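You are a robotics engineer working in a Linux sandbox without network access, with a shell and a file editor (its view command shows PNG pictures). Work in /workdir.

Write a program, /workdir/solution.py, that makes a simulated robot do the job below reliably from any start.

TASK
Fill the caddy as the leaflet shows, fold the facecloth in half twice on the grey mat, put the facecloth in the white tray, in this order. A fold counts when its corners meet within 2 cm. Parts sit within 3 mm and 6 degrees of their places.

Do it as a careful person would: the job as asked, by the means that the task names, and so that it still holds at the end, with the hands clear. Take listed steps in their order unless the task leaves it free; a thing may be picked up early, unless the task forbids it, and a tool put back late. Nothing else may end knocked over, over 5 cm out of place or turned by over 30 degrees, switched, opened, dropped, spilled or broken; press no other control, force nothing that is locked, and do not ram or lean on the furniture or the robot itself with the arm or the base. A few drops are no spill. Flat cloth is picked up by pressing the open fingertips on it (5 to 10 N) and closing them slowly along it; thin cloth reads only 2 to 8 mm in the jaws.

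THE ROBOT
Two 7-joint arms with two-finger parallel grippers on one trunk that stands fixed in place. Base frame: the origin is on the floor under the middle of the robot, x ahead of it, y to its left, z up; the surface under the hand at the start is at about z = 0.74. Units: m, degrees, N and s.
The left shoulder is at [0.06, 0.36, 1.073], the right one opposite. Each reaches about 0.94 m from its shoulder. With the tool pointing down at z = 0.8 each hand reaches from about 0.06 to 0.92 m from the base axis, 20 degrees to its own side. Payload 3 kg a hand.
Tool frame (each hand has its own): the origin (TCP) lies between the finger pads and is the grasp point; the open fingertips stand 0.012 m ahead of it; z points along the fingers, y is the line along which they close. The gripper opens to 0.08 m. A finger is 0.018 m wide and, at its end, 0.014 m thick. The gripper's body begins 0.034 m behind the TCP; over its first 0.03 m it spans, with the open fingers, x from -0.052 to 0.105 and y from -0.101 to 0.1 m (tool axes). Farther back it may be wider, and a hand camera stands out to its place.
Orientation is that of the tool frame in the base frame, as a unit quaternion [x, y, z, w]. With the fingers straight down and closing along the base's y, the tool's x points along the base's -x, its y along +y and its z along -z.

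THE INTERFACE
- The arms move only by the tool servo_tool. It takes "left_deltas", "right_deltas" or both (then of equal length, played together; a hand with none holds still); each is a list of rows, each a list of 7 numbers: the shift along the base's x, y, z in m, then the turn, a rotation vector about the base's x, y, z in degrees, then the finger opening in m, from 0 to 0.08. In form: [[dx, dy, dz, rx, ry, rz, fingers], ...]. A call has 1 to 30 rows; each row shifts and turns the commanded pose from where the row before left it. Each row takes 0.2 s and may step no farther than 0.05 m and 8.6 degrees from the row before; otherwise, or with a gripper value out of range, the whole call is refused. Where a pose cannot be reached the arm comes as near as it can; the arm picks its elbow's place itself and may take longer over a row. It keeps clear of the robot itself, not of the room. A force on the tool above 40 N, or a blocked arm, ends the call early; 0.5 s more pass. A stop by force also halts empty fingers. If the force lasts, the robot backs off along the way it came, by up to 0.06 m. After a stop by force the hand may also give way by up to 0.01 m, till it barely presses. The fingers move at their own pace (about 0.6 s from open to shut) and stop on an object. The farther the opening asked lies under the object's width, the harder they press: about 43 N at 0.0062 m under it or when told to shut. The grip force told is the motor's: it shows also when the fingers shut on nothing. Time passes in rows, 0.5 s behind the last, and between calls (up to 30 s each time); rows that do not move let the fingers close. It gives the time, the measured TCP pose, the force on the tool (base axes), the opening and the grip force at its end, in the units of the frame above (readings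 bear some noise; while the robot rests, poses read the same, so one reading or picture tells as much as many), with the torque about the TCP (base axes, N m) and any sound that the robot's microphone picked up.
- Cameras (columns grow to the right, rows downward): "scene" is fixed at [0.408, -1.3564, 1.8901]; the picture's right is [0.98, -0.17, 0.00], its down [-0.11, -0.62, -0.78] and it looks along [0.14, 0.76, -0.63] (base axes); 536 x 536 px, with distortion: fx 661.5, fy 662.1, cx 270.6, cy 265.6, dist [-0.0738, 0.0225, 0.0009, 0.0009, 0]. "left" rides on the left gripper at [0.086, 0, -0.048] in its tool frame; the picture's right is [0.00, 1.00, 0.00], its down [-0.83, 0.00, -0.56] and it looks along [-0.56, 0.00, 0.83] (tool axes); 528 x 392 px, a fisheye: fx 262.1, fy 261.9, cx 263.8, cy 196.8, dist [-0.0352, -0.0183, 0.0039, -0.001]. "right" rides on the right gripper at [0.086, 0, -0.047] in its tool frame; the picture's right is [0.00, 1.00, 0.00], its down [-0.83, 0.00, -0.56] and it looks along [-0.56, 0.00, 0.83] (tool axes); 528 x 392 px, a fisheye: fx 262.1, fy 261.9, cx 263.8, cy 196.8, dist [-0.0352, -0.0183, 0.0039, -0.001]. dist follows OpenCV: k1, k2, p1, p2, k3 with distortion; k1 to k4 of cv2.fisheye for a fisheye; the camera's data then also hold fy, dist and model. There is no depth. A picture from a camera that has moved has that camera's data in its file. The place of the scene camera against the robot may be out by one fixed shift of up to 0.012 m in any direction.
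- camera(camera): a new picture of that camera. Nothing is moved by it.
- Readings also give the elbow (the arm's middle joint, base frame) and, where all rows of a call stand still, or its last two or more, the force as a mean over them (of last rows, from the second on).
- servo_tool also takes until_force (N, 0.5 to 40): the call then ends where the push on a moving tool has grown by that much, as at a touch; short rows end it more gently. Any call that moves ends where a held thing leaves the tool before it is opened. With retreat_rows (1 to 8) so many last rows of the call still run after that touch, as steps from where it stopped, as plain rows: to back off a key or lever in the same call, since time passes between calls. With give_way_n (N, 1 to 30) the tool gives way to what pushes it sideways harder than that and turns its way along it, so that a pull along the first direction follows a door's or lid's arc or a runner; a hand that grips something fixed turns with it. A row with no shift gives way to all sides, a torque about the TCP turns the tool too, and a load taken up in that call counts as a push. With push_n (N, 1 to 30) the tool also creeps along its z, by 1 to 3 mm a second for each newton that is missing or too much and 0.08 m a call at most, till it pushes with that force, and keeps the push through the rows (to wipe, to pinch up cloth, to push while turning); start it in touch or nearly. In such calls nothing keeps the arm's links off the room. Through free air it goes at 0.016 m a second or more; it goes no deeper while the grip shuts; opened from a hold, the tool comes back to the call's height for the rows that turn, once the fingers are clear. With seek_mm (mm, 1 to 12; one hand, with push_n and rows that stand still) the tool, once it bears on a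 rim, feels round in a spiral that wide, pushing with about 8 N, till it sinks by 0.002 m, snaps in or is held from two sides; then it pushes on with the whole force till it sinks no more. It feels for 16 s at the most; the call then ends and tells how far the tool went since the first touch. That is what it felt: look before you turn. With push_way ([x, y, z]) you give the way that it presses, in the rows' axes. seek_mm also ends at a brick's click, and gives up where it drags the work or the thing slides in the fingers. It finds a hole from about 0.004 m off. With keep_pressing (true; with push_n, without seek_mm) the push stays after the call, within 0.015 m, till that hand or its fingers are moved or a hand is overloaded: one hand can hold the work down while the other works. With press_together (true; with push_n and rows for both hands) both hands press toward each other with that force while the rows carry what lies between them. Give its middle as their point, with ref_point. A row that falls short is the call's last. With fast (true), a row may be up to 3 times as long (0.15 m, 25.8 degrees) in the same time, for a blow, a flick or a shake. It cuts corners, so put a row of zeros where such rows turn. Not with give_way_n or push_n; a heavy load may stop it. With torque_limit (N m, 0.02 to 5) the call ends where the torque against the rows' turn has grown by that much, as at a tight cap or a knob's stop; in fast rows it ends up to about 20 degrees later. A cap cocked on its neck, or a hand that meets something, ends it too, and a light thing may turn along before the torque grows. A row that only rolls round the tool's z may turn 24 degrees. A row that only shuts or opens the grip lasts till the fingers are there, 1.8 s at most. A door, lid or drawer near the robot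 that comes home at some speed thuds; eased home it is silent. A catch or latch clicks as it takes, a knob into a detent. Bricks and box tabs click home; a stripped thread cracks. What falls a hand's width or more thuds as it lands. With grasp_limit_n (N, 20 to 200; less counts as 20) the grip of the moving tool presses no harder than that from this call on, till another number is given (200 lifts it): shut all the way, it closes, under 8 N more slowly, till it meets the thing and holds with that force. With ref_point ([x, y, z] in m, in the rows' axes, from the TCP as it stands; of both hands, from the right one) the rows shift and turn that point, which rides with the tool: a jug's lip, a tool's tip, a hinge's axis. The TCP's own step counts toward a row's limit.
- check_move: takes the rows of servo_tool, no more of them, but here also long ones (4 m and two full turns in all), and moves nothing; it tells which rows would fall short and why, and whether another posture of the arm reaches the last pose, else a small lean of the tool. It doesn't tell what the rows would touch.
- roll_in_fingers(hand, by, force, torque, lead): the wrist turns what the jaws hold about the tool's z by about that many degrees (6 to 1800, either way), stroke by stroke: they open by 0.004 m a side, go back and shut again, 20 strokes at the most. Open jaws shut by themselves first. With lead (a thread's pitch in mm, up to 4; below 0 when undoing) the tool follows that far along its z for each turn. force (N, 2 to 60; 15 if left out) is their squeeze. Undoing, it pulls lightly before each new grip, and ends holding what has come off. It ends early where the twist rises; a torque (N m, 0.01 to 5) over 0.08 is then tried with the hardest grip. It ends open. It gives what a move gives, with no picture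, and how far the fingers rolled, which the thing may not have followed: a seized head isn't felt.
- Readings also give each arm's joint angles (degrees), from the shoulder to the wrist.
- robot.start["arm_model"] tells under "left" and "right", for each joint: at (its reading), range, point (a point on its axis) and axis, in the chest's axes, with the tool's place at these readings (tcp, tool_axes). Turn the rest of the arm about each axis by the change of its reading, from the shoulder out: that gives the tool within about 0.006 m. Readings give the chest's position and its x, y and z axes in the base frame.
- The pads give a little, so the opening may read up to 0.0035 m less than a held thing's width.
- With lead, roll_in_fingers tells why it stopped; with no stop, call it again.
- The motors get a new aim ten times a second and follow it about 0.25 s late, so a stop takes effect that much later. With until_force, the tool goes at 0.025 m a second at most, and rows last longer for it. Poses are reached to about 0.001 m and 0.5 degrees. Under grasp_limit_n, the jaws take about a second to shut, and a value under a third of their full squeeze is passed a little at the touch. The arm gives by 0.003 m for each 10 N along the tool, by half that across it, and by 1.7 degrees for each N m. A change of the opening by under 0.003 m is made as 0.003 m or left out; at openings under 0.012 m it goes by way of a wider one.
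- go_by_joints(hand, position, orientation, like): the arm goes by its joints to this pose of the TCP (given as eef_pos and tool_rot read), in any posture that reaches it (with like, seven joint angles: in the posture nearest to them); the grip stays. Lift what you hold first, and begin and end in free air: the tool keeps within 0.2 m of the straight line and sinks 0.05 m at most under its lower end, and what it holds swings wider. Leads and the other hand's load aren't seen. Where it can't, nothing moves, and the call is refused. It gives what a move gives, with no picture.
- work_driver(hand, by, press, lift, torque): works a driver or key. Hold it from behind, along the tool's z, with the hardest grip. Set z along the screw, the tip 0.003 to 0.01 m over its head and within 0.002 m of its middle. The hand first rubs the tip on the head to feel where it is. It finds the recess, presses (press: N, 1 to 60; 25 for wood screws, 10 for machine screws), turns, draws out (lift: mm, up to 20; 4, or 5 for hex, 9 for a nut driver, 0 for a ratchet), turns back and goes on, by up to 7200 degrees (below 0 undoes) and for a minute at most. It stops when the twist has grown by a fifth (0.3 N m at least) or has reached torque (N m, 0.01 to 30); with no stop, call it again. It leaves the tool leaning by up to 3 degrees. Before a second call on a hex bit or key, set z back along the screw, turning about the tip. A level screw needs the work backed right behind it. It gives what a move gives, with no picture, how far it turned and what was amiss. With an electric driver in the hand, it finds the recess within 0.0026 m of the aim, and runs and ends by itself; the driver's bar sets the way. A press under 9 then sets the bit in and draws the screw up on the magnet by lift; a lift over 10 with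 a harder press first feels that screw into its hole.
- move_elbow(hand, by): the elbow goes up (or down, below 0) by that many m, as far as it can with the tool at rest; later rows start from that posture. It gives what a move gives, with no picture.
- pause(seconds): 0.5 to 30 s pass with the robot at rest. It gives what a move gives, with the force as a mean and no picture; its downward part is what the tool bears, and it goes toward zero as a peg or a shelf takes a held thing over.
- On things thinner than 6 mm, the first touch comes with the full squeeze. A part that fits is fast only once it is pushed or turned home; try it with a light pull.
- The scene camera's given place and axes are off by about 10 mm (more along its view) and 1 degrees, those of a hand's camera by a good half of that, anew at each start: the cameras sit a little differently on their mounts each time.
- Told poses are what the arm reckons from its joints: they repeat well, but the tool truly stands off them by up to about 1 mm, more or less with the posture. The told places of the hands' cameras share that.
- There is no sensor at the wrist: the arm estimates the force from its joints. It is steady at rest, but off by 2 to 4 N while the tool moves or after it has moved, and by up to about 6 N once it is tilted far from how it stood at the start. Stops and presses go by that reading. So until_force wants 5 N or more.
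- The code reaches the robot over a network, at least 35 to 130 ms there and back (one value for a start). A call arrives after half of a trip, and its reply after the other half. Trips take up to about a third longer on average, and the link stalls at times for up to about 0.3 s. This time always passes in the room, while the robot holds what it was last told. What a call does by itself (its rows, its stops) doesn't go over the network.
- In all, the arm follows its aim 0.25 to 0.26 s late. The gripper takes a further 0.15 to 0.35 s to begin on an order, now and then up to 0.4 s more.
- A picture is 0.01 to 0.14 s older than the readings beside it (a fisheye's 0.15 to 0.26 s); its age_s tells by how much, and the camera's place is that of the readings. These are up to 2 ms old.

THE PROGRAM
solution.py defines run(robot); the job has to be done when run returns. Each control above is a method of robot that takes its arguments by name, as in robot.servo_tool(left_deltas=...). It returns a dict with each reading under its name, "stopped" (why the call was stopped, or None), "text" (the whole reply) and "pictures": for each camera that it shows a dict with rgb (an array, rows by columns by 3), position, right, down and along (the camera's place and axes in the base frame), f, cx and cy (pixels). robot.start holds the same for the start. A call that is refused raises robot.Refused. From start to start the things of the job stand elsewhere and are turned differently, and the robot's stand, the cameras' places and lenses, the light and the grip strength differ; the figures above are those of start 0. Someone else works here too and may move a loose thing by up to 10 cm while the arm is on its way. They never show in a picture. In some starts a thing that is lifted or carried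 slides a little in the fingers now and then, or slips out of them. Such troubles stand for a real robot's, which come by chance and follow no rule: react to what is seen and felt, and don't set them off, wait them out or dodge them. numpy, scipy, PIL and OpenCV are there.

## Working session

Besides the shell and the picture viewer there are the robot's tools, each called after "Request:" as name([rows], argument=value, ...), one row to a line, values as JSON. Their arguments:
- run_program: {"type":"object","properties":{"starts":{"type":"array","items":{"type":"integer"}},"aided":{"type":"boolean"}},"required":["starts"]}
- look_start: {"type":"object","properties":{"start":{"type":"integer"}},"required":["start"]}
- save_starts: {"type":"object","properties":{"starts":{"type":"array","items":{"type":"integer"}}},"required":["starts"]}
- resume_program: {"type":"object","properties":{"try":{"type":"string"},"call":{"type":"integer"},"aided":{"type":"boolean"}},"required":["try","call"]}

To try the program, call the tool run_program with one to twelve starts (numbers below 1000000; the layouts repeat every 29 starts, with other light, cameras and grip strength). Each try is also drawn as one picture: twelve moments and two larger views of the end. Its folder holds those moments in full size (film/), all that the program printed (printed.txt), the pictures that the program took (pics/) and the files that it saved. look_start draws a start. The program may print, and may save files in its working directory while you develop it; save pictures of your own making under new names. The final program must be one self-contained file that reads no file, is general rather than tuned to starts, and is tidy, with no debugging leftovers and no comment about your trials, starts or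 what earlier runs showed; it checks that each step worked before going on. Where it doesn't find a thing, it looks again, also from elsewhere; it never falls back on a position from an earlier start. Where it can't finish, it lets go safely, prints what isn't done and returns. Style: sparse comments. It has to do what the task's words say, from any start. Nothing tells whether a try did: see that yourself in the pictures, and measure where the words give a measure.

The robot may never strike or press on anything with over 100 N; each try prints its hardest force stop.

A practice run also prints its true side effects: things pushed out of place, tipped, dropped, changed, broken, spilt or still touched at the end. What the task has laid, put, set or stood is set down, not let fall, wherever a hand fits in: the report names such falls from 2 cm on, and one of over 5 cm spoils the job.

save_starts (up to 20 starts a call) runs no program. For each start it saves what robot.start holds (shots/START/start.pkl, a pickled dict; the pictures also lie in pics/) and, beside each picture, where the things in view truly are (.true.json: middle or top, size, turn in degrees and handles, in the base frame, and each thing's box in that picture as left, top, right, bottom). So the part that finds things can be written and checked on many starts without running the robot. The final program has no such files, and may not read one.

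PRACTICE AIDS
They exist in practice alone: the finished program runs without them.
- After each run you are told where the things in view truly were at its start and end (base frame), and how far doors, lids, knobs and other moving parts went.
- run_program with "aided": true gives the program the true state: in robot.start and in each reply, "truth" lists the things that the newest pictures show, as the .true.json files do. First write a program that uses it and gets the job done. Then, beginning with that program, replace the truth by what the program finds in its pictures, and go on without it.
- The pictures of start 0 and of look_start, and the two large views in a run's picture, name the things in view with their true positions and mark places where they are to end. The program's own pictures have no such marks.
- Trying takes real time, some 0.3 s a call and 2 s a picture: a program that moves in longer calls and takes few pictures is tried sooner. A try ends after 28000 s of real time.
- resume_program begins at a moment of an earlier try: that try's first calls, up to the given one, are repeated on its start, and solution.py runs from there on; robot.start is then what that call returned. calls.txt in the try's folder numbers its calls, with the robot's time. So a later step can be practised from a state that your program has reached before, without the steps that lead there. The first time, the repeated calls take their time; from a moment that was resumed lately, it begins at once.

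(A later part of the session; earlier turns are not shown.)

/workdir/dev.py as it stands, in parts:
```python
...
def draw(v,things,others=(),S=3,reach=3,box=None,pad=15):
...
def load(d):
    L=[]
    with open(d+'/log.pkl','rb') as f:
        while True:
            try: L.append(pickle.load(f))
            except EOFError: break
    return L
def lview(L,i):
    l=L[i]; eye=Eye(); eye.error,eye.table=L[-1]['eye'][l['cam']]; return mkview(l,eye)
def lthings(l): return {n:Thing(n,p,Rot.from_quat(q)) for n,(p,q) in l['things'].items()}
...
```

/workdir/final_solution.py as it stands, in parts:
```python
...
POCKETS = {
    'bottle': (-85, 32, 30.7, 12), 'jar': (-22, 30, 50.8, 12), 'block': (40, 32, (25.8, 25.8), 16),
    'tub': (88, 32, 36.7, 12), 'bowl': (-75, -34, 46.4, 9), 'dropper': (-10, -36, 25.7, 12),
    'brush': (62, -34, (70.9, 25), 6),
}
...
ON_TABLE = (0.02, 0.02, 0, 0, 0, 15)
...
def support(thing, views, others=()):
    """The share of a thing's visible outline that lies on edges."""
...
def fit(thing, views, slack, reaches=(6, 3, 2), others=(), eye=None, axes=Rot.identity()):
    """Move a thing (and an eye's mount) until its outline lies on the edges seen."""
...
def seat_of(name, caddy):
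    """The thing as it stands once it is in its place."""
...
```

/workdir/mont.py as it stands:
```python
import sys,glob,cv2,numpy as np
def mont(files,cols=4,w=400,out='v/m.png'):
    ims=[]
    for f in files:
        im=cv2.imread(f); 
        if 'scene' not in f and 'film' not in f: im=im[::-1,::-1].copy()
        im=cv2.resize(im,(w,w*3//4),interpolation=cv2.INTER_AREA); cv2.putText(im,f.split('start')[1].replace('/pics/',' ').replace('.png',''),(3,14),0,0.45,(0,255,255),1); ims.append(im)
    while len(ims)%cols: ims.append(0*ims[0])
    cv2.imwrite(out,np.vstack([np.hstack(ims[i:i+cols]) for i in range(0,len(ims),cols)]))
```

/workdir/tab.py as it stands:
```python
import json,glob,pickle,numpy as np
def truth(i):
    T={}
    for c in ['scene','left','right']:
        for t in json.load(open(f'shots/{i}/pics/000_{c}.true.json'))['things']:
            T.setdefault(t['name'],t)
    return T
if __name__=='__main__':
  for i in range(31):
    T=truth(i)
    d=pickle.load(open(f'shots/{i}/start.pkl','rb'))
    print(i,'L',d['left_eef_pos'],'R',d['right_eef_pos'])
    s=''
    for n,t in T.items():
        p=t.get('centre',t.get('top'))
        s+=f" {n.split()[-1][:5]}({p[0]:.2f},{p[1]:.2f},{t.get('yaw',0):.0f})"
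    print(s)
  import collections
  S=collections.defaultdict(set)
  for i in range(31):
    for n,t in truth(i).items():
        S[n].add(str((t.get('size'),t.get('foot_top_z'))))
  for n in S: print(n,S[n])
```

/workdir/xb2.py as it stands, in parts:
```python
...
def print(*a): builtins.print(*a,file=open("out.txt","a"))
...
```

```bash
cd /workdir; cat src/55_outline.py src/60_cloth.py; cat mk.sh dev.py; ls runs | tail -5
```

```text
class Patch:
    """The outline of the cloth from above: its corners near left, near right, far right and far left."""

    def __init__(self, corners):
        self.corners = np.array(corners, float)
        near_left, near_right, far_right, far_left = self.corners
        self.middle = self.corners.mean(0)
        self.ends = {'left': (near_left + far_left) / 2, 'right': (near_right + far_right) / 2}
        ahead, across = (far_left + far_right - near_left - near_right) / 2, self.ends['left'] - self.ends['right']
        self.size = np.linalg.norm([ahead, across], axis=1)
        self.yaw = bearing(ahead + across[::-1] * [1, -1])
        self.ahead, self.left = heading(self.yaw), heading(self.yaw + 90)
        self.sides = np.linalg.norm(self.corners - np.roll(self.corners, 1, axis=0), axis=1)


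def cloth_seen(view, points, z):
    """For points on a level: how surely a view shows cloth there, and whether it shows them at all."""
    uv = view.project(np.concatenate([points, np.full(points.shape[:-1] + (1,), z)], -1))
    return sample(view.share['cloth'] + view.share['violet'], uv), sample(view.clear, uv, cv2.INTER_NEAREST) > 0


def rough_patch(views, centre, z):
    """The box round the largest stretch of cloth near a point, or None."""
    steps = np.arange(-0.32, 0.32, 0.004)
    points = np.stack(np.meshgrid(steps, steps), -1) + centre[:2]
    shares, seen = np.array([cloth_seen(view, points, z) for view in views]).swapaxes(0, 1)
    mask = ((shares * seen).sum(0) > 0.5 * seen.sum(0)).astype(np.uint8)
    count, labels, stats, _ = cv2.connectedComponentsWithStats(cv2.morphologyEx(mask, cv2.MORPH_OPEN, np.ones((5, 5))))
    if count < 2 or stats[1:, -1].max() < 500:
        return None
    middle, size, turn = cv2.minAreaRect(points[labels == 1 + stats[1:, -1].argmax()].astype(np.float32))
    corners = cv2.boxPoints((middle, size, turn))
    return Patch(corners[np.argsort((bearing((corners - middle).T) - 90) % 360)])


def corner_seen(view, guess, outward, z):
    """The tip of the cloth's outline near a point, or None if the view doesn't show one there."""
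    steps = np.arange(-0.022, 0.022, 0.0005)
    for _ in range(3):
        points = np.stack(np.meshgrid(steps, steps), -1) + guess
        share, seen = cloth_seen(view, points, z)
        cloth = points[cv2.morphologyEx((share > 0.5).astype(np.uint8), cv2.MORPH_OPEN, np.ones((3, 3))) > 0]
        if len(cloth) < 250:
            guess = guess - 0.015 * outward
            continue
        guess, before = cloth[np.argsort(cloth @ outward)[-200:]].mean(0) + 0.0035 * outward, guess
        if np.linalg.norm(guess - before) < 0.008:
            return guess if seen.mean() > 0.95 else None
    return None


def traced_patch(patch, views, z):
    """The outline with each corner where the nearest of the views shows it, and how many corners were seen."""
    corners, count = patch.corners.copy(), 0
    for k, guess in enumerate(patch.corners):
        for view in sorted(views, key=lambda view: np.linalg.norm(view.tool[0][:2] - guess)):
            tip = corner_seen(view, guess, heading(patch.yaw + 135 + 90 * k), z)
            if tip is not None:
                corners[k], count = tip, count + 1
                break
    return Patch(corners), count


# By the number of folds: the size of the cloth's outline and the height of its corners.
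CLOTH = {0: ((0.284, 0.301), 0.744), 1: ((0.148, 0.303), 0.748), 2: ((0.15, 0.16), 0.754)}
PRESS = {'push_way': [0, 0, -1]}
# The flap of the second fold is let down this far short of the corners and to one side of them; it then falls on them.
FLAP = (0.025, -0.003)
# Held off its middle, the folded cloth hangs askew by this many degrees.
SKEW = 9
V = dict(stop=3)


def level(yaw, lean):
    """The right hand with its fingers closing along a bearing, leaning back from it."""
    return leaning(attitude(yaw + 90), -heading(yaw), lean)


class Folder:
    """Folds the facecloth and lays it in the tray."""

    def __init__(self, bench):
        self.bench, self.arms, self.mat = bench, bench.arms, bench.mat.p[:2]
        self.brink = self.mat[0] - 0.185
        self.centre, self.folds, self.misses = self.mat, 0, 0
        self.hem = 180  # the bearing of the side that the first fold leaves open

    def outline(self):
        """Look down on the cloth, from more sides if need be, and tell from its size how often it is folded."""
        views = []
        for yaw in (0, 60, -60, 0):
            height, back = (0.93, 0.01) if self.folds == 2 and len(views) != 1 else (1.0, 0.066)
            views.append(self.bench.view_from('right', at(self.centre - heading(yaw) * back, height), yaw))
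            rough = rough_patch(views, self.centre, 0.747)
            if not rough:
                continue
            self.centre = rough.middle
            self.folds = min(CLOTH, key=lambda folds: abs(np.log(rough.size.prod() / np.prod(CLOTH[folds][0]))))
            size, z = CLOTH[self.folds]
            patch, count = traced_patch(rough, views, z)
            if count == 4:
                trace('outline', self.folds, np.round(patch.corners * 1000, 1).tolist(), patch.size * 1000, patch.yaw)
                truth_cloth(self.folds)
                if abs(np.sort(patch.sides) - np.repeat(size, 2)).max() > 0.03:
                    raise Trouble('the facecloth does not lie neatly')
                self.hem += wrap(patch.yaw + 90 * patch.size.argmin() - self.hem, 180 if self.folds == 1 else 90)
                return patch
        raise Trouble('the facecloth was not found')

    def look_again(self, patch):
        """The outline as both hands see it from close by; raises if the cloth has been moved."""
        near, _ = traced_patch(patch, [self.arms.look(hand) for hand in HANDS], CLOTH[self.folds][1])
        trace('near', _, np.round((near.corners - patch.corners) * 1000, 1).tolist())
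        if not any(0 < shift < 0.012 for shift in np.linalg.norm(near.corners - patch.corners, axis=1)):
            raise Trouble('the facecloth has moved')
        return near

    def hover(self, poses, opening):
        arms = self.arms
        arms.travel({hand: [(at(arms.aim[hand][0], max(arms.aim[hand][0][2], CRUISE)), None, None),
                            (at(p, CRUISE), q, opening), (p, None, None)] for hand, (p, q) in poses.items()},
                    rest=2, grasp_limit_n=200)

    def press(self, places, force):
        """Set the open fingertips on the cloth."""
        z = 0.766 + PLY * self.folds
        self.arms.travel({hand: [(at(p, z + 0.02), None, None)] for hand, p in places.items()})
        self.arms.travel({hand: [(at(p, z), None, None)] for hand, p in places.items()}, step=0.01)
        self.arms.move(dict.fromkeys(places, [(None, None, None)] * 10), push_n=force, **PRESS)

    def pinch(self, places):
        """Press on the cloth and gather it between the fingers of both hands; if one misses, spread it out again."""
        arms = self.arms
        self.press(places, 9)
        closing = [(None, None, opening) for opening in np.linspace(0.055, 0, 11)[1:]]
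        arms.move(dict.fromkeys(HANDS, closing), rest=3, push_n=9, **PRESS)
        arms.move(dict.fromkeys(HANDS, [(None, None, 0)]), rest=2)
        trace('holds', [self.arms.opening(hand) for hand in HANDS])
        if min(arms.opening(hand) for hand in HANDS) < 0.002:
            spreading = [(None, None, opening) for opening in np.linspace(0.025, 0.059, 9)]
            arms.move(dict.fromkeys(HANDS, [(None, None, 0)] * 4), push_n=10, **PRESS)
            arms.move(dict.fromkeys(HANDS, spreading), rest=3, push_n=10, **PRESS)
            arms.move({hand: [(arms.aim[hand][0] + 0.07 * UP, None, None)] for hand in HANDS}, step=0.015)
            raise Trouble('the facecloth was missed')

    def drag(self, hand, start, end, yaw, turn, opening=0.07):
        """Press the fingertips on the cloth, turn it and draw it along."""
        arms, q = self.arms, attitude(yaw + turn)
        self.hover({hand: (at(start, 0.85), attitude(yaw))}, opening)
        self.press({hand: start}, 8)
        way = [(None, q, None)] * bool(self.folds) + [(at(end, arms.aim[hand][0][2]), q, None)]
        arms.move({hand: way}, step=0.005, push_n=8, **PRESS)
        arms.shift(hand, 0.07 * UP, step=0.015)

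    def is_crowded(self, patch):
        """Whether the sides of the flat cloth are too near other things, or too far off, for both hands."""
        others = self.bench.others()
        sides = np.vstack([np.linspace(*patch.corners[pair], 20) for pair in ([0, 3], [1, 2])])
        hands = [attitude(patch.yaw + 90 * SIDE[hand]).apply(hand_points(0.055))
                 + at(patch.ends[hand] - SIDE[hand] * 0.018 * patch.left, 0.755) for hand in HANDS]
        return (gap(np.c_[sides, np.full(len(sides), 0.745)], others).min() < 0.005
                or gap(np.vstack(hands), others).min() < 0.012
                or min(spare_reach(hand, at(patch.ends[hand], 0.755), attitude()) for hand in HANDS) < 0.01)

    def arrange(self, patch):
        """Give the flat cloth room, or draw a ruck out of one of its sides; gives whether there was any need."""
        middle = self.mat + (0, -0.005)
        if self.is_crowded(patch) and (np.linalg.norm(patch.middle - middle) > 0.012 or abs(patch.yaw) > 4):
            self.centre = middle
            self.drag('right', patch.middle, self.centre, patch.yaw, -patch.yaw)
            return True
        for hand, corner, side in zip(HANDS, patch.corners, patch.sides[::2]):
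            missing = CLOTH[0][0][0] - side
            if missing > 0.005:
                start = corner + 0.045 * patch.ahead - 0.025 * SIDE[hand] * patch.left
                self.bench.park('right' if hand == 'left' else 'left')
                self.drag(hand, start, start - (missing + 0.004) * patch.ahead, patch.yaw + 90 * SIDE[hand], 0, 0.02)
                return True
        return False

    def first_fold(self, patch):
        """Lift the cloth by the middles of its sides, so that it hangs in two, and lay it down away from the robot."""
        arms = self.arms

        def grips(patch):
            return {hand: patch.ends[hand] - SIDE[hand] * 0.018 * patch.left - 0.002 * patch.ahead for hand in HANDS}

        for hand in HANDS[::-1]:
            p = grips(patch)[hand] + 0.04 * SIDE[hand] * patch.left
            self.hover({hand: (at(p, 0.9), attitude(patch.yaw + 90 * SIDE[hand]))}, 0.055)
        self.hover({hand: (at(p, 0.82), None) for hand, p in grips(patch).items()}, 0.055)
        places = grips(self.look_again(patch))
        self.pinch(places)
        arms.travel({hand: [(at(p - SIDE[hand] * 0.003 * patch.left, 0.92), None, None)] for hand, p in places.items()},
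                    step=0.012)
        half = np.linalg.norm(places['left'] - places['right']) / 2 - 0.003
        # The way down is shallow at first, so that the hems trail and don't tuck under.
        path = (-0.185, 0.915), (-0.18, 0.893), (-0.11, 0.866), (-0.005, 0.772)
        ways = {hand: [(at(self.mat + (x, SIDE[hand] * half), z), attitude(90 * SIDE[hand]), None) for x, z in path]
                for hand in HANDS}
        arms.travel({hand: way[:1] for hand, way in ways.items()}, step=0.015, rest=3)
        arms.travel({hand: way[1:] for hand, way in ways.items()}, step=0.012, rest=2)
        arms.move(dict.fromkeys(HANDS, [(None, None, 0.035)]), rest=2)
        arms.move({hand: [(arms.aim[hand][0] + (0.02, 0, 0.06), None, None)] for hand in HANDS}, step=0.015)
        self.centre, self.folds, self.hem = self.mat + (-0.05, 0), 1, 180

    def slide_out(self, patch, hem, y, overhang):
        """Turn the folded cloth and slide it till its near end overhangs the table's edge; gives its outline there."""
        length = patch.size[round((self.hem + 90 - patch.yaw) / 90) % 2]
        end = np.array([self.brink - overhang - min(0.005 * self.misses, 0.01) + length / 2, y])
        for attempt in range(5):
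            turn, off = wrap(hem - self.hem), patch.corners[2:].mean(0) - end - (length / 2, 0)
            trace('off', turn, off * 1000)
            if abs(turn) < 5 and -0.006 - 0.0015 * attempt < off[0] < 0.005 and abs(off[1]) < 0.03:
                return patch
            shift = end - patch.middle if abs(turn) > 20 else -off
            # The cloth lags a little behind the fingers.
            goal = patch.middle + 1.035 * shift - (0.003, 0)
            self.drag('right', patch.middle, goal, -turn / 2, turn + np.clip(0.2 * turn, -3, 3))
            self.centre, self.hem = end, self.hem + turn
            patch = self.outline()
        raise Trouble("the facecloth could not be slid to the table's edge")

    def clamp(self, p, lean):
        """Take all layers of the overhang by their faces; bend them up before squeezing, so that they don't shear."""
        arms, before = self.arms, p - (0.045, 0, 0)
        way_in = [(at(p, 0.95), level(0, 0), 0.08), (at(before, 0.9), level(0, 80), None), (before, None, None)]
        arms.travel({'right': way_in})
        arms.travel({'right': [(p, None, None)]}, step=0.015)
        arms.move({'right': [(None, None, opening) for opening in np.linspace(0.07, 0.03, 6)]}, rest=1)
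        bend = []
        for angle in np.arange(17, 91 - lean, 7):
            cos, sin = heading(angle)
            by = 0.04 * (np.radians(angle) - sin) + 0.016 * (1 - cos), 0, 0.04 * (1 - cos) + 0.012 * sin
            bend.append((p + by, level(0, 90 - angle), None))
        arms.travel({'right': bend}, rest=1)
        arms.go('right', opening=0, rest=4)
        peek(self, 'right', 'clamp', 0)
        if arms.opening('right') < 0.0033 * self.folds or (bend and self.layer_left(p)):
            self.misses += 1
            arms.move({'right': [(None, None, 0.03), *bend[::-1], (p, level(0, 80), 0.08)]}, step=0.015, rest=3)
            arms.move({'right': [(before, None, None), *way_in[1::-1]]}, step=0.02)
            raise Trouble('not all layers of the facecloth were caught')
        self.misses = 0

    def layer_left(self, p):
        """Whether a layer still lies over the table's edge, beside the hand that has bent the others up."""
        points = np.linspace((self.brink - 0.008, p[1] - 0.04), (self.brink - 0.008, p[1] - 0.015), 8)
        share, seen = cloth_seen(self.arms.look('right'), points, TABLE)
        return (share * seen).mean() > 0.3

    def second_fold(self, patch):
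        """Turn the strip so that one end overhangs the table's edge, and bring that end over onto the other."""
        arms = self.arms
        places = np.linspace(self.mat[1], self.mat[1] - 0.095, 20).clip(-0.12)
        spare = [spare_reach('right', np.array([self.brink + 0.262, y + 0.02, 0.8]), attitude()) for y in places]
        patch = self.slide_out(patch, 90, places[np.argmax(np.minimum(spare, 0.01))], 0.035)
        near, far = patch.corners[[0, 3]]
        start, along = np.array([self.brink - 0.016, patch.corners[:2, 1].mean() + 0.02]), unit(far - near)
        aside = np.array([-along[1], along[0]])
        end = far - ((start - near) @ along + FLAP[0]) * along + ((start - near) @ aside + FLAP[1]) * aside

        def within_reach(p, lean):
            leans = (more for more in np.arange(lean, 25) if spare_reach('right', p, level(0, more)) > 0.006)
            return p, level(patch.yaw * (80 - lean) / 40, next(leans, max(lean, 25))), None

        def turning_over(angle):
            p = start + (end - start) * (1 - np.cos(angle)) / 2
            return within_reach(at(p, 0.75 + 0.024 * angle / np.pi + 0.1 * np.sin(angle)), 80 * max(1 - angle / 2.3, 0))

        self.clamp(at(start, 0.747), 80)
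        arms.travel({'right': [turning_over(angle) for angle in np.radians([*range(15, 151, 15), 162, 172, 180])]},
                    step=0.02, rest=2)
        arms.go('right', opening=0.035, rest=3)
        arms.move({'right': [within_reach(at(end + 0.03 * along, 0.814), 0)]}, step=0.012)
        self.centre, self.folds = patch.middle + 0.075 * patch.ahead, 2

    def laying(self, patch, grip):
        """The poses that lay the hanging cloth down square in the middle of the tray, its spine first."""
        tray = self.bench.tray
        outward = bearing(tray.p - shoulder('right'))
        yaw = outward + wrap(tray.yaw - patch.yaw + SKEW - outward, 90)
        flat = tray.p[:2] + spin(yaw - SKEW).apply(at(grip[:2] - patch.middle, 0))[:2]
        length = patch.corners[:, 0].max() - grip[0]
        first = at(flat + (length - 0.036) * heading(yaw), 0.764 + length)
        poses = []
        for p in np.linspace(first, at(flat + 0.006 * heading(yaw), 0.785), 9):
            lean = next((lean for lean in range(45, 30, -1) if p[2] + heading(lean) @ (0.034, -0.102) > 0.772), 30)
            q = level(yaw, lean)
            poses.append((p - at(heading(outward), 0) * max(0, 0.005 - spare_reach('right', p, q)), q, None))
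        return poses, yaw

    def into_tray(self, patch):
        """Slide the open end over the table's edge, take it there and lay the cloth in the tray."""
        arms, bench, tray = self.arms, self.bench, self.bench.tray
        bench.track_tray([bench.view_from('right', at(tray.p + (-0.06, 0.03, 0), 0.95))])
        # Well to the left of the shoulder, the wrist can tilt all the way without flipping over.
        patch = self.slide_out(patch, -90, -0.04, 0.045)
        near = patch.corners[:2].mean(0)
        grip = np.array([min(self.brink - 0.016, near[0] + 0.03), near[1] - 0.03, 0.75])
        self.clamp(grip, 10)
        high = self.laying(patch, grip)[0][0][0][2] + 0.055
        way_up = [(grip + (0.035, 0, 0.07), None, None), (at(grip + (0.08, 0, 0), high), level(0, 0), None)]
        arms.travel({'right': way_up}, step=0.012, rest=2)
        for _ in range(3):
            (poses, yaw), planned = self.laying(patch, grip), tray.copy()
            over = at(tray.p[:2] - 0.06 * heading(yaw), high)
            arms.travel({'right': [(over, level(yaw, 10), None)]}, step=0.02, rest=2)
            bench.track_tray([arms.look('right')])
            trace('tray', tray.support, (tray.p - planned.p) * 1000, wrap(tray.yaw - planned.yaw, 90))
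            if np.linalg.norm(tray.p - planned.p) < 0.02:
                break
        if arms.opening('right') < 0.006:
            raise Trouble('the facecloth slipped')
        poses, yaw = self.laying(patch, grip)
        arms.travel({'right': [(at(poses[0][0], high), poses[0][1], None)]}, step=0.02, rest=3)
        arms.travel({'right': poses}, step=0.01, rest=1)
        peek(self, 'right', 'laid', yaw)
        arms.move({'right': [(None, None, opening) for opening in np.linspace(0.02, 0.04, 4)]}, rest=2)
        arms.shift('right', -0.06 * arms.aim['right'][1].apply(UP), step=0.01)
        arms.go('right', at(arms.aim['right'][0], 0.93), level(yaw, 0))
        self.centre = tray.p[:2]

    def is_in_tray(self):
        tray = self.bench.tray
        if np.linalg.norm(self.centre - tray.p[:2]) > 0.05:
            return False
        views = [self.bench.view_from('right', at(tray.p[:2] - 0.02 * heading(yaw), 0.93), yaw) for yaw in (0, 50)]
        patch = rough_patch(views, tray.p, 0.755)
        self.bench.track_tray(views)
        if patch: trace('outline', 2, np.round(patch.corners * 1000, 1).tolist(), patch.size * 1000, patch.yaw, 'IN', (patch.middle - tray.p[:2]) * 1000, tray.yaw)
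        truth_cloth(2)
        if patch and patch.size.max() > 0.18:
            raise Trouble('the facecloth does not lie neatly')
        return bool(patch) and np.linalg.norm(patch.middle - tray.p[:2]) < 0.03

    def fold_and_stow(self):
        bench = self.bench
        for attempt in range(V.get('n', 12)):
            bench.park('left')
            if self.arms.is_twisted('right'):
                bench.park('right')
            if self.is_in_tray():
                return
            patch = self.outline()
            if self.folds >= V['stop']: return
            try:
                if self.folds or attempt > 4 or not self.arrange(patch):
                    (self.first_fold, self.second_fold, self.into_tray)[self.folds](patch)
            except Trouble as trouble:
                trace('TROUBLE', trouble)
                if V.get('quit'): return
                bench.let_go()
        raise Trouble('the facecloth could not be taken')
#!/bin/sh
cd /workdir; cat src/*.py "$@" tail.py > solution.py; python3 -m py_compile solution.py
import glob,pickle,sys,time,json
exec(''.join(open(f).read() for f in sorted(glob.glob('/workdir/src/*.py'))))
from mont import mont
from tab import truth as truth0
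NAMES={'bottle':'hand mist bottle','jar':'cotton pad jar','block':'buffer block','tub':'hand balm tub','bowl':'finger bowl','dropper':'cuticle oil dropper','brush':'scrubbing brush','lid':'wooden jar lid','caddy':'manicure caddy','mat':'grey mat','tray':'tray'}
def mkview(l,eye):
    h=l['cam']; st=l['st']
    v=View(l['pic'],eye,(np.array(st[h+'_eef_pos']),Rot.from_quat(st[h+'_tool_rot'])),st[h+'_opening']); v.tag=l['tag']; return v
def truths(d,L):
    T=truth0(int(d.split('start')[1])%29)
    for l in L:
        for t in l.get('truth') or []: T.setdefault(t['name'],t)
    return T
def tthing(T,n):
    t=T[NAMES[n]]; c=t.get('centre',t.get('top')); return Thing(n,at(c,t['foot_top_z'][0] if 'foot_top_z' in t else TABLE),spin(t['yaw']+(90 if n=='mat' else 0)))
def draw(v,things,others=(),S=3,reach=3,box=None,pad=15):
    im=cv2.resize(v.rgb[...,::-1].astype(np.uint8),None,fx=S,fy=S,interpolation=cv2.INTER_CUBIC)
    hid=cv2.resize(v.clear,None,fx=S,fy=S,interpolation=cv2.INTER_NEAREST)==0; im[hid,0]=im[hid,0]//2+100
    sc=v.paint([*things,*others]); A=[]
    for t in things:
        for pc in t.pieces:
            _,uv,n=v.contour(t,pc); A.append(uv)
            for u in uv: cv2.circle(im,tuple(np.round((u+.5)*S-.5).astype(int).tolist()),0,(0,0,255),-1)
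        loc,uv,n,k=v.edges(t,sc,reach)
        for u in uv: cv2.circle(im,tuple(np.round((u+.5)*S-.5).astype(int).tolist()),1,(0,255,0),-1)
    if box is None:
        A=np.vstack(A); box=[*(A.min(0)-pad).clip(0),*(A.max(0)+pad)]
    b=(np.array(box)*S).astype(int); im=im[b[1]:b[3],b[0]:b[2]]
    return cv2.rotate(np.ascontiguousarray(im),cv2.ROTATE_180)
np.set_printoptions(precision=2,suppress=True,linewidth=200)
def trace(*a): print(*a)
def load(d):
    L=[]
    with open(d+'/log.pkl','rb') as f:
        while True:
            try: L.append(pickle.load(f))
            except EOFError: break
    return L
def lview(L,i):
    l=L[i]; eye=Eye(); eye.error,eye.table=L[-1]['eye'][l['cam']]; return mkview(l,eye)
def lthings(l): return {n:Thing(n,p,Rot.from_quat(q)) for n,(p,q) in l['things'].items()}
def rdir(r,s): return glob.glob(f'runs/{int(r):03d}_start{s}')[0]
111_start4010
111_start4011
111_start4012
112_start4003
112_start4009
```

```bash
cd /workdir; cat tail.py; grep -n "brush" runs/112_start4009/out.txt | head -80
```

```text
import pickle, inspect, traceback
np.set_printoptions(precision=1,suppress=True,linewidth=200)
_LOG=[]; _T=[0.0]; _B=[None]
def trace(*a):
    with open('out.txt','a') as f: print(f'{_T[0]:.1f}',*[round(float(x),3) if isinstance(x,(float,np.floating)) else x for x in a],file=f)
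class _Spy:
    def __init__(s,r): s.r=r; s.Refused=r.Refused; s.start=r.start; s.st=r.start; s.n=0
    def __getattr__(s,name):
        def call(**k):
            a=getattr(s.r,name)(**k); s.n+=1; st=[f.function for f in inspect.stack(0)[1:8]]
            who=next((f for f in st if f not in('call','look','move','go','travel','shift','view_from','views_round','<listcomp>','<dictcomp>')),'')
            if name=='camera':
                b=_B[0]; fr=[f.frame.f_locals for f in inspect.stack(0)[1:8]]; th=next((f['thing'].name for f in fr if isinstance(f.get('thing'),Thing)),'')
                _LOG.append(dict(tag=who,thing=th,n=s.n,cam=k['camera'],pic=a['pictures'][k['camera']],st={u:v for u,v in s.st.items() if u not in('pictures','truth')},truth=a.get('truth'),
                   eye={h:(e.error,e.table) for h,e in b.arms.eyes.items()},things={n:(t.p,t.q.as_quat()) for n,t in b.things.items() if n in b.found},hold=None))
                with open('log.pkl','ab') as f: pickle.dump(_LOG[-1],f)
                trace('  pic',len(_LOG)-1,'call',s.n,who,th)
            elif 'time' in a:
                s.st=a; _T[0]=a['time']
                if name!='servo_tool' or a['stopped'] and 'until_force' not in k or 'push_n' in k:
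                    trace('  call',s.n,who,*[f"{h[0]} {a[h+'_eef_pos']} F{a[h+'_contact_force']} op{a[h+'_opening']} g{a[h+'_grip_force']}" for h in HANDS if h+'_deltas' in k],(a['stopped'] or '')[:60])
            return a
        return call
_init=Bench.__init__
def _i(s,*a): _B[0]=s; _init(s,*a)
Bench.__init__=_i
_run=run
def run(robot):
    try: _run(_Spy(robot))
    except Exception: trace(traceback.format_exc()); print(traceback.format_exc()[-90:])
96:310.7 plan brush (0.026, 0.021, 0, -0.021) 0.016 0.004
97:316.1   pic 37 call 178 take brush
98:316.1 there brush 1.0 1.0 [-0.2 -0.1  0. ]
99:322.5 carry brush 852.0
100:328.6   pic 38 call 185 seat brush
101:328.6 measure brush 1.0 [0.1 0.4 0. ]
102:333.1 down brush 0 [ 0.2 -0.   0. ] -0.101
103:337.8   pic 39 call 190 put_in brush
104:337.8 seen brush 0.933 0.783 4.454 1.332
105:337.8 TROUBLE the brush is not seen in its place
106:343.9   pic 40 call 192 find brush
107:346.9   pic 41 call 194 find brush
108:350.1   pic 42 call 196 find brush
109:350.1 seen brush 0.931 0.89 1.357 11.826
110:350.1 find brush 0.0 0.764 0.898 [832.7 218.  773.8] 14.189
111:350.1 stand_up brush [832.7 218.  773.8] 14.189 0 (0.026, 0.066, 90, -0.004) 0.004 0.013 0.009 0.038 [561.8 115.4 740. ] [ 0.1 -0.1 -1. ] [-0.2  0.2 -0.9]
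112:369.8 carry brush 854.806
114:388.9   pic 43 call 208 find brush
115:391.8   pic 44 call 210 find brush
116:394.8   pic 45 call 212 find brush
117:394.8 plan brush (0.026, 0.021, 0, -0.021) 0.016 0.004
118:401.7   pic 46 call 215 take brush
119:401.7 there brush 1.0 1.0 [-0.4  0.2  0. ]
120:408.1 carry brush 852.0
121:415.9   pic 47 call 222 seat brush
122:415.9 measure brush 1.0 [0.3 2.  0. ]
123:419.6 down brush 0 [0.4 0.1 9.4] -0.291
124:419.6 TROUBLE the brush does not go into its place
125:421.0   pic 48 call 226 recover brush
126:421.0 carry brush 852.354
128:439.1   pic 49 call 233 find brush
129:442.1   pic 50 call 235 find brush
130:445.1   pic 51 call 237 find brush
131:445.1 plan brush (0.026, 0.021, 0, -0.021) 0.016 0.004
132:450.1   pic 52 call 240 take brush
133:450.1 there brush 1.0 1.0 [ 0.5 -0.3  0. ]
134:456.8 carry brush 852.0
136:462.6 TROUBLE the brush slipped out
137:470.3   pic 53 call 249 find brush
138:473.3   pic 54 call 251 find brush
139:476.3   pic 55 call 253 find brush
140:476.3 find brush 0.0 0.817 0.888 [833.1 217.8 772.7] 15.243
141:476.3 stand_up brush [833.1 217.8 772.7] 15.243 0 (0.026, 0.066, 90, -0.004) 0.006 0.013 0.02 0.038 [561.8 115.4 740. ] [ 0.1 -0.  -1. ] [-0.2  0.2 -0.9]
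142:495.6 carry brush 853.396
144:514.0   pic 56 call 265 find brush
145:517.0   pic 57 call 267 find brush
146:520.1   pic 58 call 269 find brush
147:520.1 plan brush (0.026, 0.021, 0, -0.021) 0.016 0.004
148:527.5   pic 59 call 272 take brush
149:527.5 there brush 1.0 1.0 [-0.3 -0.   0. ]
150:534.0 carry brush 852.0
152:541.3 TROUBLE the brush slipped out
153:549.1   pic 60 call 281 find brush
154:552.1   pic 61 call 283 find brush
155:555.1   pic 62 call 285 find brush
156:555.1 find brush 0.0 0.732 0.846 [829.1 218.3 772.9] 77.077
157:555.1 stand_up brush [829.1 218.3 772.9] 77.077 0 (0.014, 0.07, 90, 0) -0.005 -0.052 -1.254 -0.23 [561.8 115.4 740. ] [-0.3  0.  -1. ] [ 0.6 -0.6 -0.5]
158:555.1 stand_up brush [829.1 218.3 772.9] 77.077 90 (0.014, 0.07, 90, 0) -0.003 0.007 -0.011 0.029 [561.8 115.4 751.7] [ 0.  -0.1 -1. ] [-0.2  0.1 -1. ]
159:573.9 carry brush 868.531
161:590.9   pic 63 call 297 find brush
162:593.9   pic 64 call 299 find brush
163:597.1   pic 65 call 301 find brush
164:597.1 plan brush (0.026, 0.021, 0, -0.021) 0.016 0.004
165:604.4   pic 66 call 304 take brush
166:604.4 there brush 0.976 0.955 [ 0.  -0.1  0. ]
167:611.0 carry brush 852.0
170:618.4 TROUBLE the brush slipped out
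171:626.3   pic 67 call 313 find brush
172:629.3   pic 68 call 315 find brush
173:632.3   pic 69 call 317 find brush
174:632.3 find brush 0.0 0.756 0.944 [832.6 217.2 772.9] 12.285
175:632.3 stand_up brush [832.6 217.2 772.9] 12.285 0 (0.026, 0.066, 90, -0.004) 0.004 0.013 0.01 0.038 [561.8 115.4 740. ] [ 0.1 -0.  -1. ] [-0.2  0.2 -0.9]
176:651.8 carry brush 854.404
178:670.4   pic 70 call 329 find brush
179:673.4   pic 71 call 331 find brush
180:676.4   pic 72 call 333 find brush
181:676.4 plan brush (0.026, 0.021, 0, -0.021) 0.016 0.004
182:683.6   pic 73 call 336 take brush
183:683.6 there brush 1.0 1.0 [-0.4 -0.3  0. ]
184:690.1 carry brush 852.0
```

```bash
cd /workdir; sed -n 96,200p runs/112_start4009/out.txt | grep -v "pic " | cut -c1-220; cat > t110.py <<'E'
from dev import *
L=load('runs/112_start4009')
for i in range(37,len(L)):
    l=L[i]; t=[t for t in l['truth'] or [] if t['name']=='scrubbing brush']
    if t: print(i,l['tag'],{k:v for k,v in t[0].items() if k not in('box','name','size')})
E
python3 t110.py | cut -c1-260; grep -h "seen brush" runs/1[01]*/out.txt runs/09*/out.txt | awk '{print $4,$5,$6,$7}' | head -80
```

```text
310.7 plan brush (0.026, 0.021, 0, -0.021) 0.016 0.004
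316.1 there brush 1.0 1.0 [-0.2 -0.1  0. ]
322.5 carry brush 852.0
328.6 measure brush 1.0 [0.1 0.4 0. ]
333.1 down brush 0 [ 0.2 -0.   0. ] -0.101
337.8 seen brush 0.933 0.783 4.454 1.332
337.8 TROUBLE the brush is not seen in its place
350.1 seen brush 0.931 0.89 1.357 11.826
350.1 find brush 0.0 0.764 0.898 [832.7 218.  773.8] 14.189
350.1 stand_up brush [832.7 218.  773.8] 14.189 0 (0.026, 0.066, 90, -0.004) 0.004 0.013 0.009 0.038 [561.8 115.4 740. ] [ 0.1 -0.1 -1. ] [-0.2  0.2 -0.9]
369.8 carry brush 854.806
380.7 short left [ 0.7 -0.5 23. ] 0.214 stopped in row 11 (left hand): the force on the tool changed by as much as was asked; the commanded pose now lies on the row's line, as far along as the tool got [21.3, 38.0, 6.4, 
394.8 plan brush (0.026, 0.021, 0, -0.021) 0.016 0.004
401.7 there brush 1.0 1.0 [-0.4  0.2  0. ]
408.1 carry brush 852.0
415.9 measure brush 1.0 [0.3 2.  0. ]
419.6 down brush 0 [0.4 0.1 9.4] -0.291
419.6 TROUBLE the brush does not go into its place
421.0 carry brush 852.354
429.8 short left [ 0.8  0.  24.3] 0.169 stopped in row 9 (left hand): the force on the tool changed by as much as was asked; the commanded pose now lies on the row's line, as far along as the tool got [5.0, 33.1, 17.1, 1
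445.1 plan brush (0.026, 0.021, 0, -0.021) 0.016 0.004
450.1 there brush 1.0 1.0 [ 0.5 -0.3  0. ]
456.8 carry brush 852.0
462.6   call 246 carry l [0.8353, 0.2385, 0.8184] F[3.6, 0.5, 1.8] op0.0 g31.4 stopped in row 5 (left hand): the held thing left the tool; 
462.6 TROUBLE the brush slipped out
476.3 find brush 0.0 0.817 0.888 [833.1 217.8 772.7] 15.243
476.3 stand_up brush [833.1 217.8 772.7] 15.243 0 (0.026, 0.066, 90, -0.004) 0.006 0.013 0.02 0.038 [561.8 115.4 740. ] [ 0.1 -0.  -1. ] [-0.2  0.2 -0.9]
495.6 carry brush 853.396
505.9 short left [ 0.3  0.2 21.8] 0.0 stopped in row 9 (left hand): the force on the tool changed by as much as was asked; the commanded pose now lies on the row's line, as far along as the tool got [21.4, 37.6, 6.1, 109
520.1 plan brush (0.026, 0.021, 0, -0.021) 0.016 0.004
527.5 there brush 1.0 1.0 [-0.3 -0.   0. ]
534.0 carry brush 852.0
541.3   call 278 carry l [0.8344, 0.2388, 0.8096] F[1.7, 0.7, 2.0] op0.0 g27.9 stopped in row 6 (left hand): the held thing left the tool; 
541.3 TROUBLE the brush slipped out
555.1 find brush 0.0 0.732 0.846 [829.1 218.3 772.9] 77.077
555.1 stand_up brush [829.1 218.3 772.9] 77.077 0 (0.014, 0.07, 90, 0) -0.005 -0.052 -1.254 -0.23 [561.8 115.4 740. ] [-0.3  0.  -1. ] [ 0.6 -0.6 -0.5]
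555.1 stand_up brush [829.1 218.3 772.9] 77.077 90 (0.014, 0.07, 90, 0) -0.003 0.007 -0.011 0.029 [561.8 115.4 751.7] [ 0.  -0.1 -1. ] [-0.2  0.1 -1. ]
573.9 carry brush 868.531
583.1 short left [ 1.2  0.5 21.6] 0.351 stopped in row 11 (left hand): the force on the tool changed by as much as was asked; the commanded pose now lies on the row's line, as far along as the tool got [18.0, 37.9, 8.0, 
597.1 plan brush (0.026, 0.021, 0, -0.021) 0.016 0.004
604.4 there brush 0.976 0.955 [ 0.  -0.1  0. ]
611.0 carry brush 852.0
618.4   call 310 carry l [0.8346, 0.2379, 0.8314] F[1.7, -0.3, 1.9] op0.0 g23.9 stopped in row 4 (left hand): the held thing left the tool; 
618.4 short left [-0.  -1.2 23.3] 0.336 stopped in row 4 (left hand): the held thing left the tool; the commanded pose is now the measured one [-0.8, 63.8, 17.9, 55.5, -18.0, 62.9, -84.4]
618.4 TROUBLE the brush slipped out
632.3 find brush 0.0 0.756 0.944 [832.6 217.2 772.9] 12.285
632.3 stand_up brush [832.6 217.2 772.9] 12.285 0 (0.026, 0.066, 90, -0.004) 0.004 0.013 0.01 0.038 [561.8 115.4 740. ] [ 0.1 -0.  -1. ] [-0.2  0.2 -0.9]
651.8 carry brush 854.404
662.5 short left [ 0.6 -0.2 20.6] 0.283 stopped in row 11 (left hand): the force on the tool changed by as much as was asked; the commanded pose now lies on the row's line, as far along as the tool got [17.2, 38.5, 10.6,
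676.4 plan brush (0.026, 0.021, 0, -0.021) 0.016 0.004
683.6 there brush 1.0 1.0 [-0.4 -0.3  0. ]
690.1 carry brush 852.0
697.8 measure brush 0.778 [-0.1 -0.7  0. ]
702.4 down brush 0 [ 0.   0.1 -0.2] -0.239
706.3 seen brush 0.891 0.891 5.373 1.021
706.3 TROUBLE the brush is not seen in its place
718.7 seen brush 0.922 0.879 2.002 11.058
718.7 find brush 0.0 0.874 0.913 [832.9 217.2 772.7] 14.338
718.7 stand_up brush [830.4 216.9 776. ] 0.0 0 (0.026, 0.066, 90, -0.004) 0.002 0.015 0.009 0.04 [561.8 115.4 740. ] [ 0.1 -0.  -1. ] [ 0.1 -0.1 -1. ]
735.6 carry brush 859.001
744.6 short left [ 0. -1. 21.] 0.094 stopped in row 10 (left hand): the force on the tool changed by as much as was asked; the commanded pose now lies on the row's line, as far along as the tool got [13.4, 32.0, 10.6, 12
37 take {'centre': [0.569, 0.164, 0.752], 'yaw': -78.0, 'tilt': 0, 'foot_top_z': [0.74, 0.764]}
38 seat {'centre': [0.831, 0.219, 0.794], 'yaw': -100.0, 'tilt': 0, 'foot_top_z': [0.782, 0.806]}
39 put_in {'centre': [0.832, 0.218, 0.77], 'yaw': -100.0, 'tilt': 0, 'foot_top_z': [0.758, 0.782]}
40 find {'centre': [0.832, 0.218, 0.77], 'yaw': -100.0, 'tilt': 0, 'foot_top_z': [0.758, 0.782]}
41 find {'centre': [0.832, 0.218, 0.77], 'yaw': -100.0, 'tilt': 0, 'foot_top_z': [0.758, 0.782]}
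42 find {'centre': [0.832, 0.218, 0.77], 'yaw': -100.0, 'tilt': 0, 'foot_top_z': [0.758, 0.782]}
43 find {'centre': [0.559, 0.117, 0.752], 'yaw': 45.0, 'tilt': 0, 'foot_top_z': [0.74, 0.764]}
44 find {'centre': [0.559, 0.117, 0.752], 'yaw': 45.0, 'tilt': 0, 'foot_top_z': [0.74, 0.764]}
45 find {'centre': [0.559, 0.117, 0.752], 'yaw': 45.0, 'tilt': 0, 'foot_top_z': [0.74, 0.764]}
46 take {'centre': [0.559, 0.117, 0.752], 'yaw': 45.0, 'tilt': 0, 'foot_top_z': [0.74, 0.764]}
47 seat {'centre': [0.832, 0.22, 0.789], 'yaw': -100.0, 'tilt': 9, 'foot_top_z': [0.772, 0.807]}
48 recover {'centre': [0.832, 0.217, 0.805], 'yaw': -100.0, 'tilt': 9, 'foot_top_z': [0.787, 0.822]}
49 find {'centre': [0.562, 0.112, 0.752], 'yaw': -101.0, 'tilt': 0, 'foot_top_z': [0.74, 0.764]}
50 find {'centre': [0.562, 0.112, 0.752], 'yaw': -101.0, 'tilt': 0, 'foot_top_z': [0.74, 0.764]}
51 find {'centre': [0.562, 0.112, 0.752], 'yaw': -101.0, 'tilt': 0, 'foot_top_z': [0.74, 0.764]}
52 take {'centre': [0.562, 0.112, 0.752], 'yaw': -101.0, 'tilt': 0, 'foot_top_z': [0.74, 0.764]}
53 find {'centre': [0.831, 0.218, 0.77], 'yaw': -100.0, 'tilt': 0, 'foot_top_z': [0.758, 0.782]}
54 find {'centre': [0.831, 0.218, 0.77], 'yaw': -100.0, 'tilt': 0, 'foot_top_z': [0.758, 0.782]}
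55 find {'centre': [0.831, 0.218, 0.77], 'yaw': -100.0, 'tilt': 0, 'foot_top_z': [0.758, 0.782]}
56 find {'centre': [0.563, 0.115, 0.752], 'yaw': 45.0, 'tilt': 0, 'foot_top_z': [0.74, 0.764]}
57 find {'centre': [0.563, 0.115, 0.752], 'yaw': 45.0, 'tilt': 0, 'foot_top_z': [0.74, 0.764]}
58 find {'centre': [0.563, 0.115, 0.752], 'yaw': 45.0, 'tilt': 0, 'foot_top_z': [0.74, 0.764]}
59 take {'centre': [0.563, 0.115, 0.752], 'yaw': 45.0, 'tilt': 0, 'foot_top_z': [0.74, 0.764]}
60 find {'centre': [0.832, 0.218, 0.773], 'yaw': -100.0, 'tilt': 17, 'foot_top_z': [0.758, 0.788]}
61 find {'centre': [0.832, 0.218, 0.773], 'yaw': -100.0, 'tilt': 17, 'foot_top_z': [0.758, 0.788]}
62 find {'centre': [0.832, 0.218, 0.773], 'yaw': -100.0, 'tilt': 17, 'foot_top_z': [0.758, 0.788]}
63 find {'centre': [0.57, 0.109, 0.752], 'yaw': -120.0, 'tilt': 0, 'foot_top_z': [0.74, 0.764]}
64 find {'centre': [0.57, 0.109, 0.752], 'yaw': -120.0, 'tilt': 0, 'foot_top_z': [0.74, 0.764]}
65 find {'centre': [0.57, 0.109, 0.752], 'yaw': -120.0, 'tilt': 0, 'foot_top_z': [0.74, 0.764]}
66 take {'centre': [0.57, 0.109, 0.752], 'yaw': -120.0, 'tilt': 0, 'foot_top_z': [0.74, 0.764]}
67 find {'centre': [0.832, 0.218, 0.77], 'yaw': 80.0, 'tilt': 0, 'foot_top_z': [0.758, 0.782]}
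68 find {'centre': [0.832, 0.218, 0.77], 'yaw': 80.0, 'tilt': 0, 'foot_top_z': [0.758, 0.782]}
69 find {'centre': [0.832, 0.218, 0.77], 'yaw': 80.0, 'tilt': 0, 'foot_top_z': [0.758, 0.782]}
70 find {'centre': [0.564, 0.114, 0.752], 'yaw': -137.0, 'tilt': 0, 'foot_top_z': [0.74, 0.764]}
71 find {'centre': [0.564, 0.114, 0.752], 'yaw': -137.0, 'tilt': 0, 'foot_top_z': [0.74, 0.764]}
72 find {'centre': [0.564, 0.114, 0.752], 'yaw': -137.0, 'tilt': 0, 'foot_top_z': [0.74, 0.764]}
73 take {'centre': [0.564, 0.114, 0.752], 'yaw': -137.0, 'tilt': 0, 'foot_top_z': [0.74, 0.764]}
74 seat {'centre': [0.831, 0.218, 0.794], 'yaw': 79.0, 'tilt': 0, 'foot_top_z': [0.782, 0.806]}
75 put_in {'centre': [0.832, 0.218, 0.77], 'yaw': 79.0, 'tilt': 0, 'foot_top_z': [0.758, 0.782]}
76 find {'centre': [0.832, 0.218, 0.77], 'yaw': 79.0, 'tilt': 0, 'foot_top_z': [0.758, 0.782]}
77 find {'centre': [0.832, 0.218, 0.77], 'yaw': 79.0, 'tilt': 0, 'foot_top_z': [0.758, 0.782]}
78 find {'centre': [0.832, 0.218, 0.77], 'yaw': 79.0, 'tilt': 0, 'foot_top_z': [0.758, 0.782]}
79 find {'centre': [0.563, 0.113, 0.752], 'yaw': 45.0, 'tilt': 0, 'foot_top_z': [0.74, 0.764]}
80 find {'centre': [0.563, 0.113, 0.752], 'yaw': 45.0, 'tilt': 0, 'foot_top_z': [0.74, 0.764]}
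81 find {'centre': [0.563, 0.113, 0.752], 'yaw': 45.0, 'tilt': 0, 'foot_top_z': [0.74, 0.764]}
82 take {'centre': [0.563, 0.113, 0.752], 'yaw': 45.0, 'tilt': 0, 'foot_top_z': [0.74, 0.764]}
83 seat {'centre': [0.832, 0.218, 0.792], 'yaw': -100.0, 'tilt': 4, 'foot_top_z': [0.778, 0.806]}
84 recover {'centre': [0.833, 0.217, 0.807], 'yaw': -100.0, 'tilt': 4, 'foot_top_z': [0.793, 0.822]}
85 find {'centre': [0.563, 0.114, 0.752], 'yaw': -99.0, 'tilt': 0, 'foot_top_z': [0.74, 0.764]}
86 find {'centre': [0.563, 0.114, 0.752], 'yaw': -99.0, 'tilt': 0, 'foot_top_z': [0.74, 0.764]}
87 find {'centre': [0.563, 0.114, 0.752], 'yaw': -99.0, 'tilt': 0, 'foot_top_z': [0.74, 0.764]}
0.984 0.91 1.183 0.458
0.933 0.783 4.454 1.332
0.931 0.89 1.357 11.826
0.891 0.891 5.373 1.021
0.922 0.879 2.002 11.058
1.0 0.929 1.257 0.398
0.983 0.898 1.276 0.193
0.981 0.862 1.419 0.542
0.933 0.933 2.695 0.374
1.0 0.884 2.525 0.421
0.981 0.909 0.776 0.758
0.98 0.907 1.241 0.308
0.935 0.608 1.93 6.373
0.984 0.866 1.13 0.103
0.809 0.807 1.515 2.016
0.877 0.925 1.297 3.093
0.982 0.794 1.207 0.301
0.98 0.981 1.141 0.203
0.981 0.965 1.344 0.321
0.875 0.905 6.129 20.752
0.949 0.929 1.418 6.286
0.963 0.946 1.367 0.152
0.986 0.935 2.547 4.86
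1.0 0.903 1.077 0.586
1.0 0.889 1.136 0.167
0.968 0.792 6.466 1.091
0.962 0.922 1.727 3.579
0.826 0.804 1.389 1.563
0.889 0.842 1.263 0.235
1.0 0.93 1.149 0.1
1.0 0.891 1.197 0.066
0.845 0.606 1.911 1.336
0.86 0.906 1.95 3.32
1.0 0.841 1.3 0.157
0.881 0.718 1.576 1.692
1.0 0.839 1.388 0.465
1.0 0.941 1.388 0.25
```

```bash
cd /workdir; cat > t111.py <<'E'
from dev import *
L=load('runs/112_start4009')
ims=[]
for i in (39,40,41,42,75,60,61,62):
    l=L[i]; v=lview(L,i); T=lthings(l); cad=T['caddy']
    for n in T:
        if n in POCKETS and n not in('dropper','bowl','brush') or n=='lid': T[n]=seat_of(n,cad)
    T.pop('brush',None); T.pop('mat')
    oth=[t for n,t in T.items() if n!='caddy']
    fit(cad,[v],ON_TABLE,(6,3,2),oth)
    b=seat_of('brush',cad)
    print(i,support(b,[v],list(T.values())))
    ims.append(draw(v,[b],list(T.values()),S=4,pad=20))
H=max(i.shape[0] for i in ims);W=max(i.shape[1] for i in ims)
ims=[cv2.copyMakeBorder(i,0,H-i.shape[0],0,W-i.shape[1],0) for i in ims]
cv2.imwrite('v/b.png',cv2.resize(np.vstack([np.hstack(ims[:4]),np.hstack(ims[4:])]),None,fx=.7,fy=.7))
E
python3 t111.py
```

```text
39 0.4
40 0.2564102564102564
41 0.575
42 0.225
75 0.28205128205128205
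60 0.1282051282051282
61 0.475
62 0.05
```

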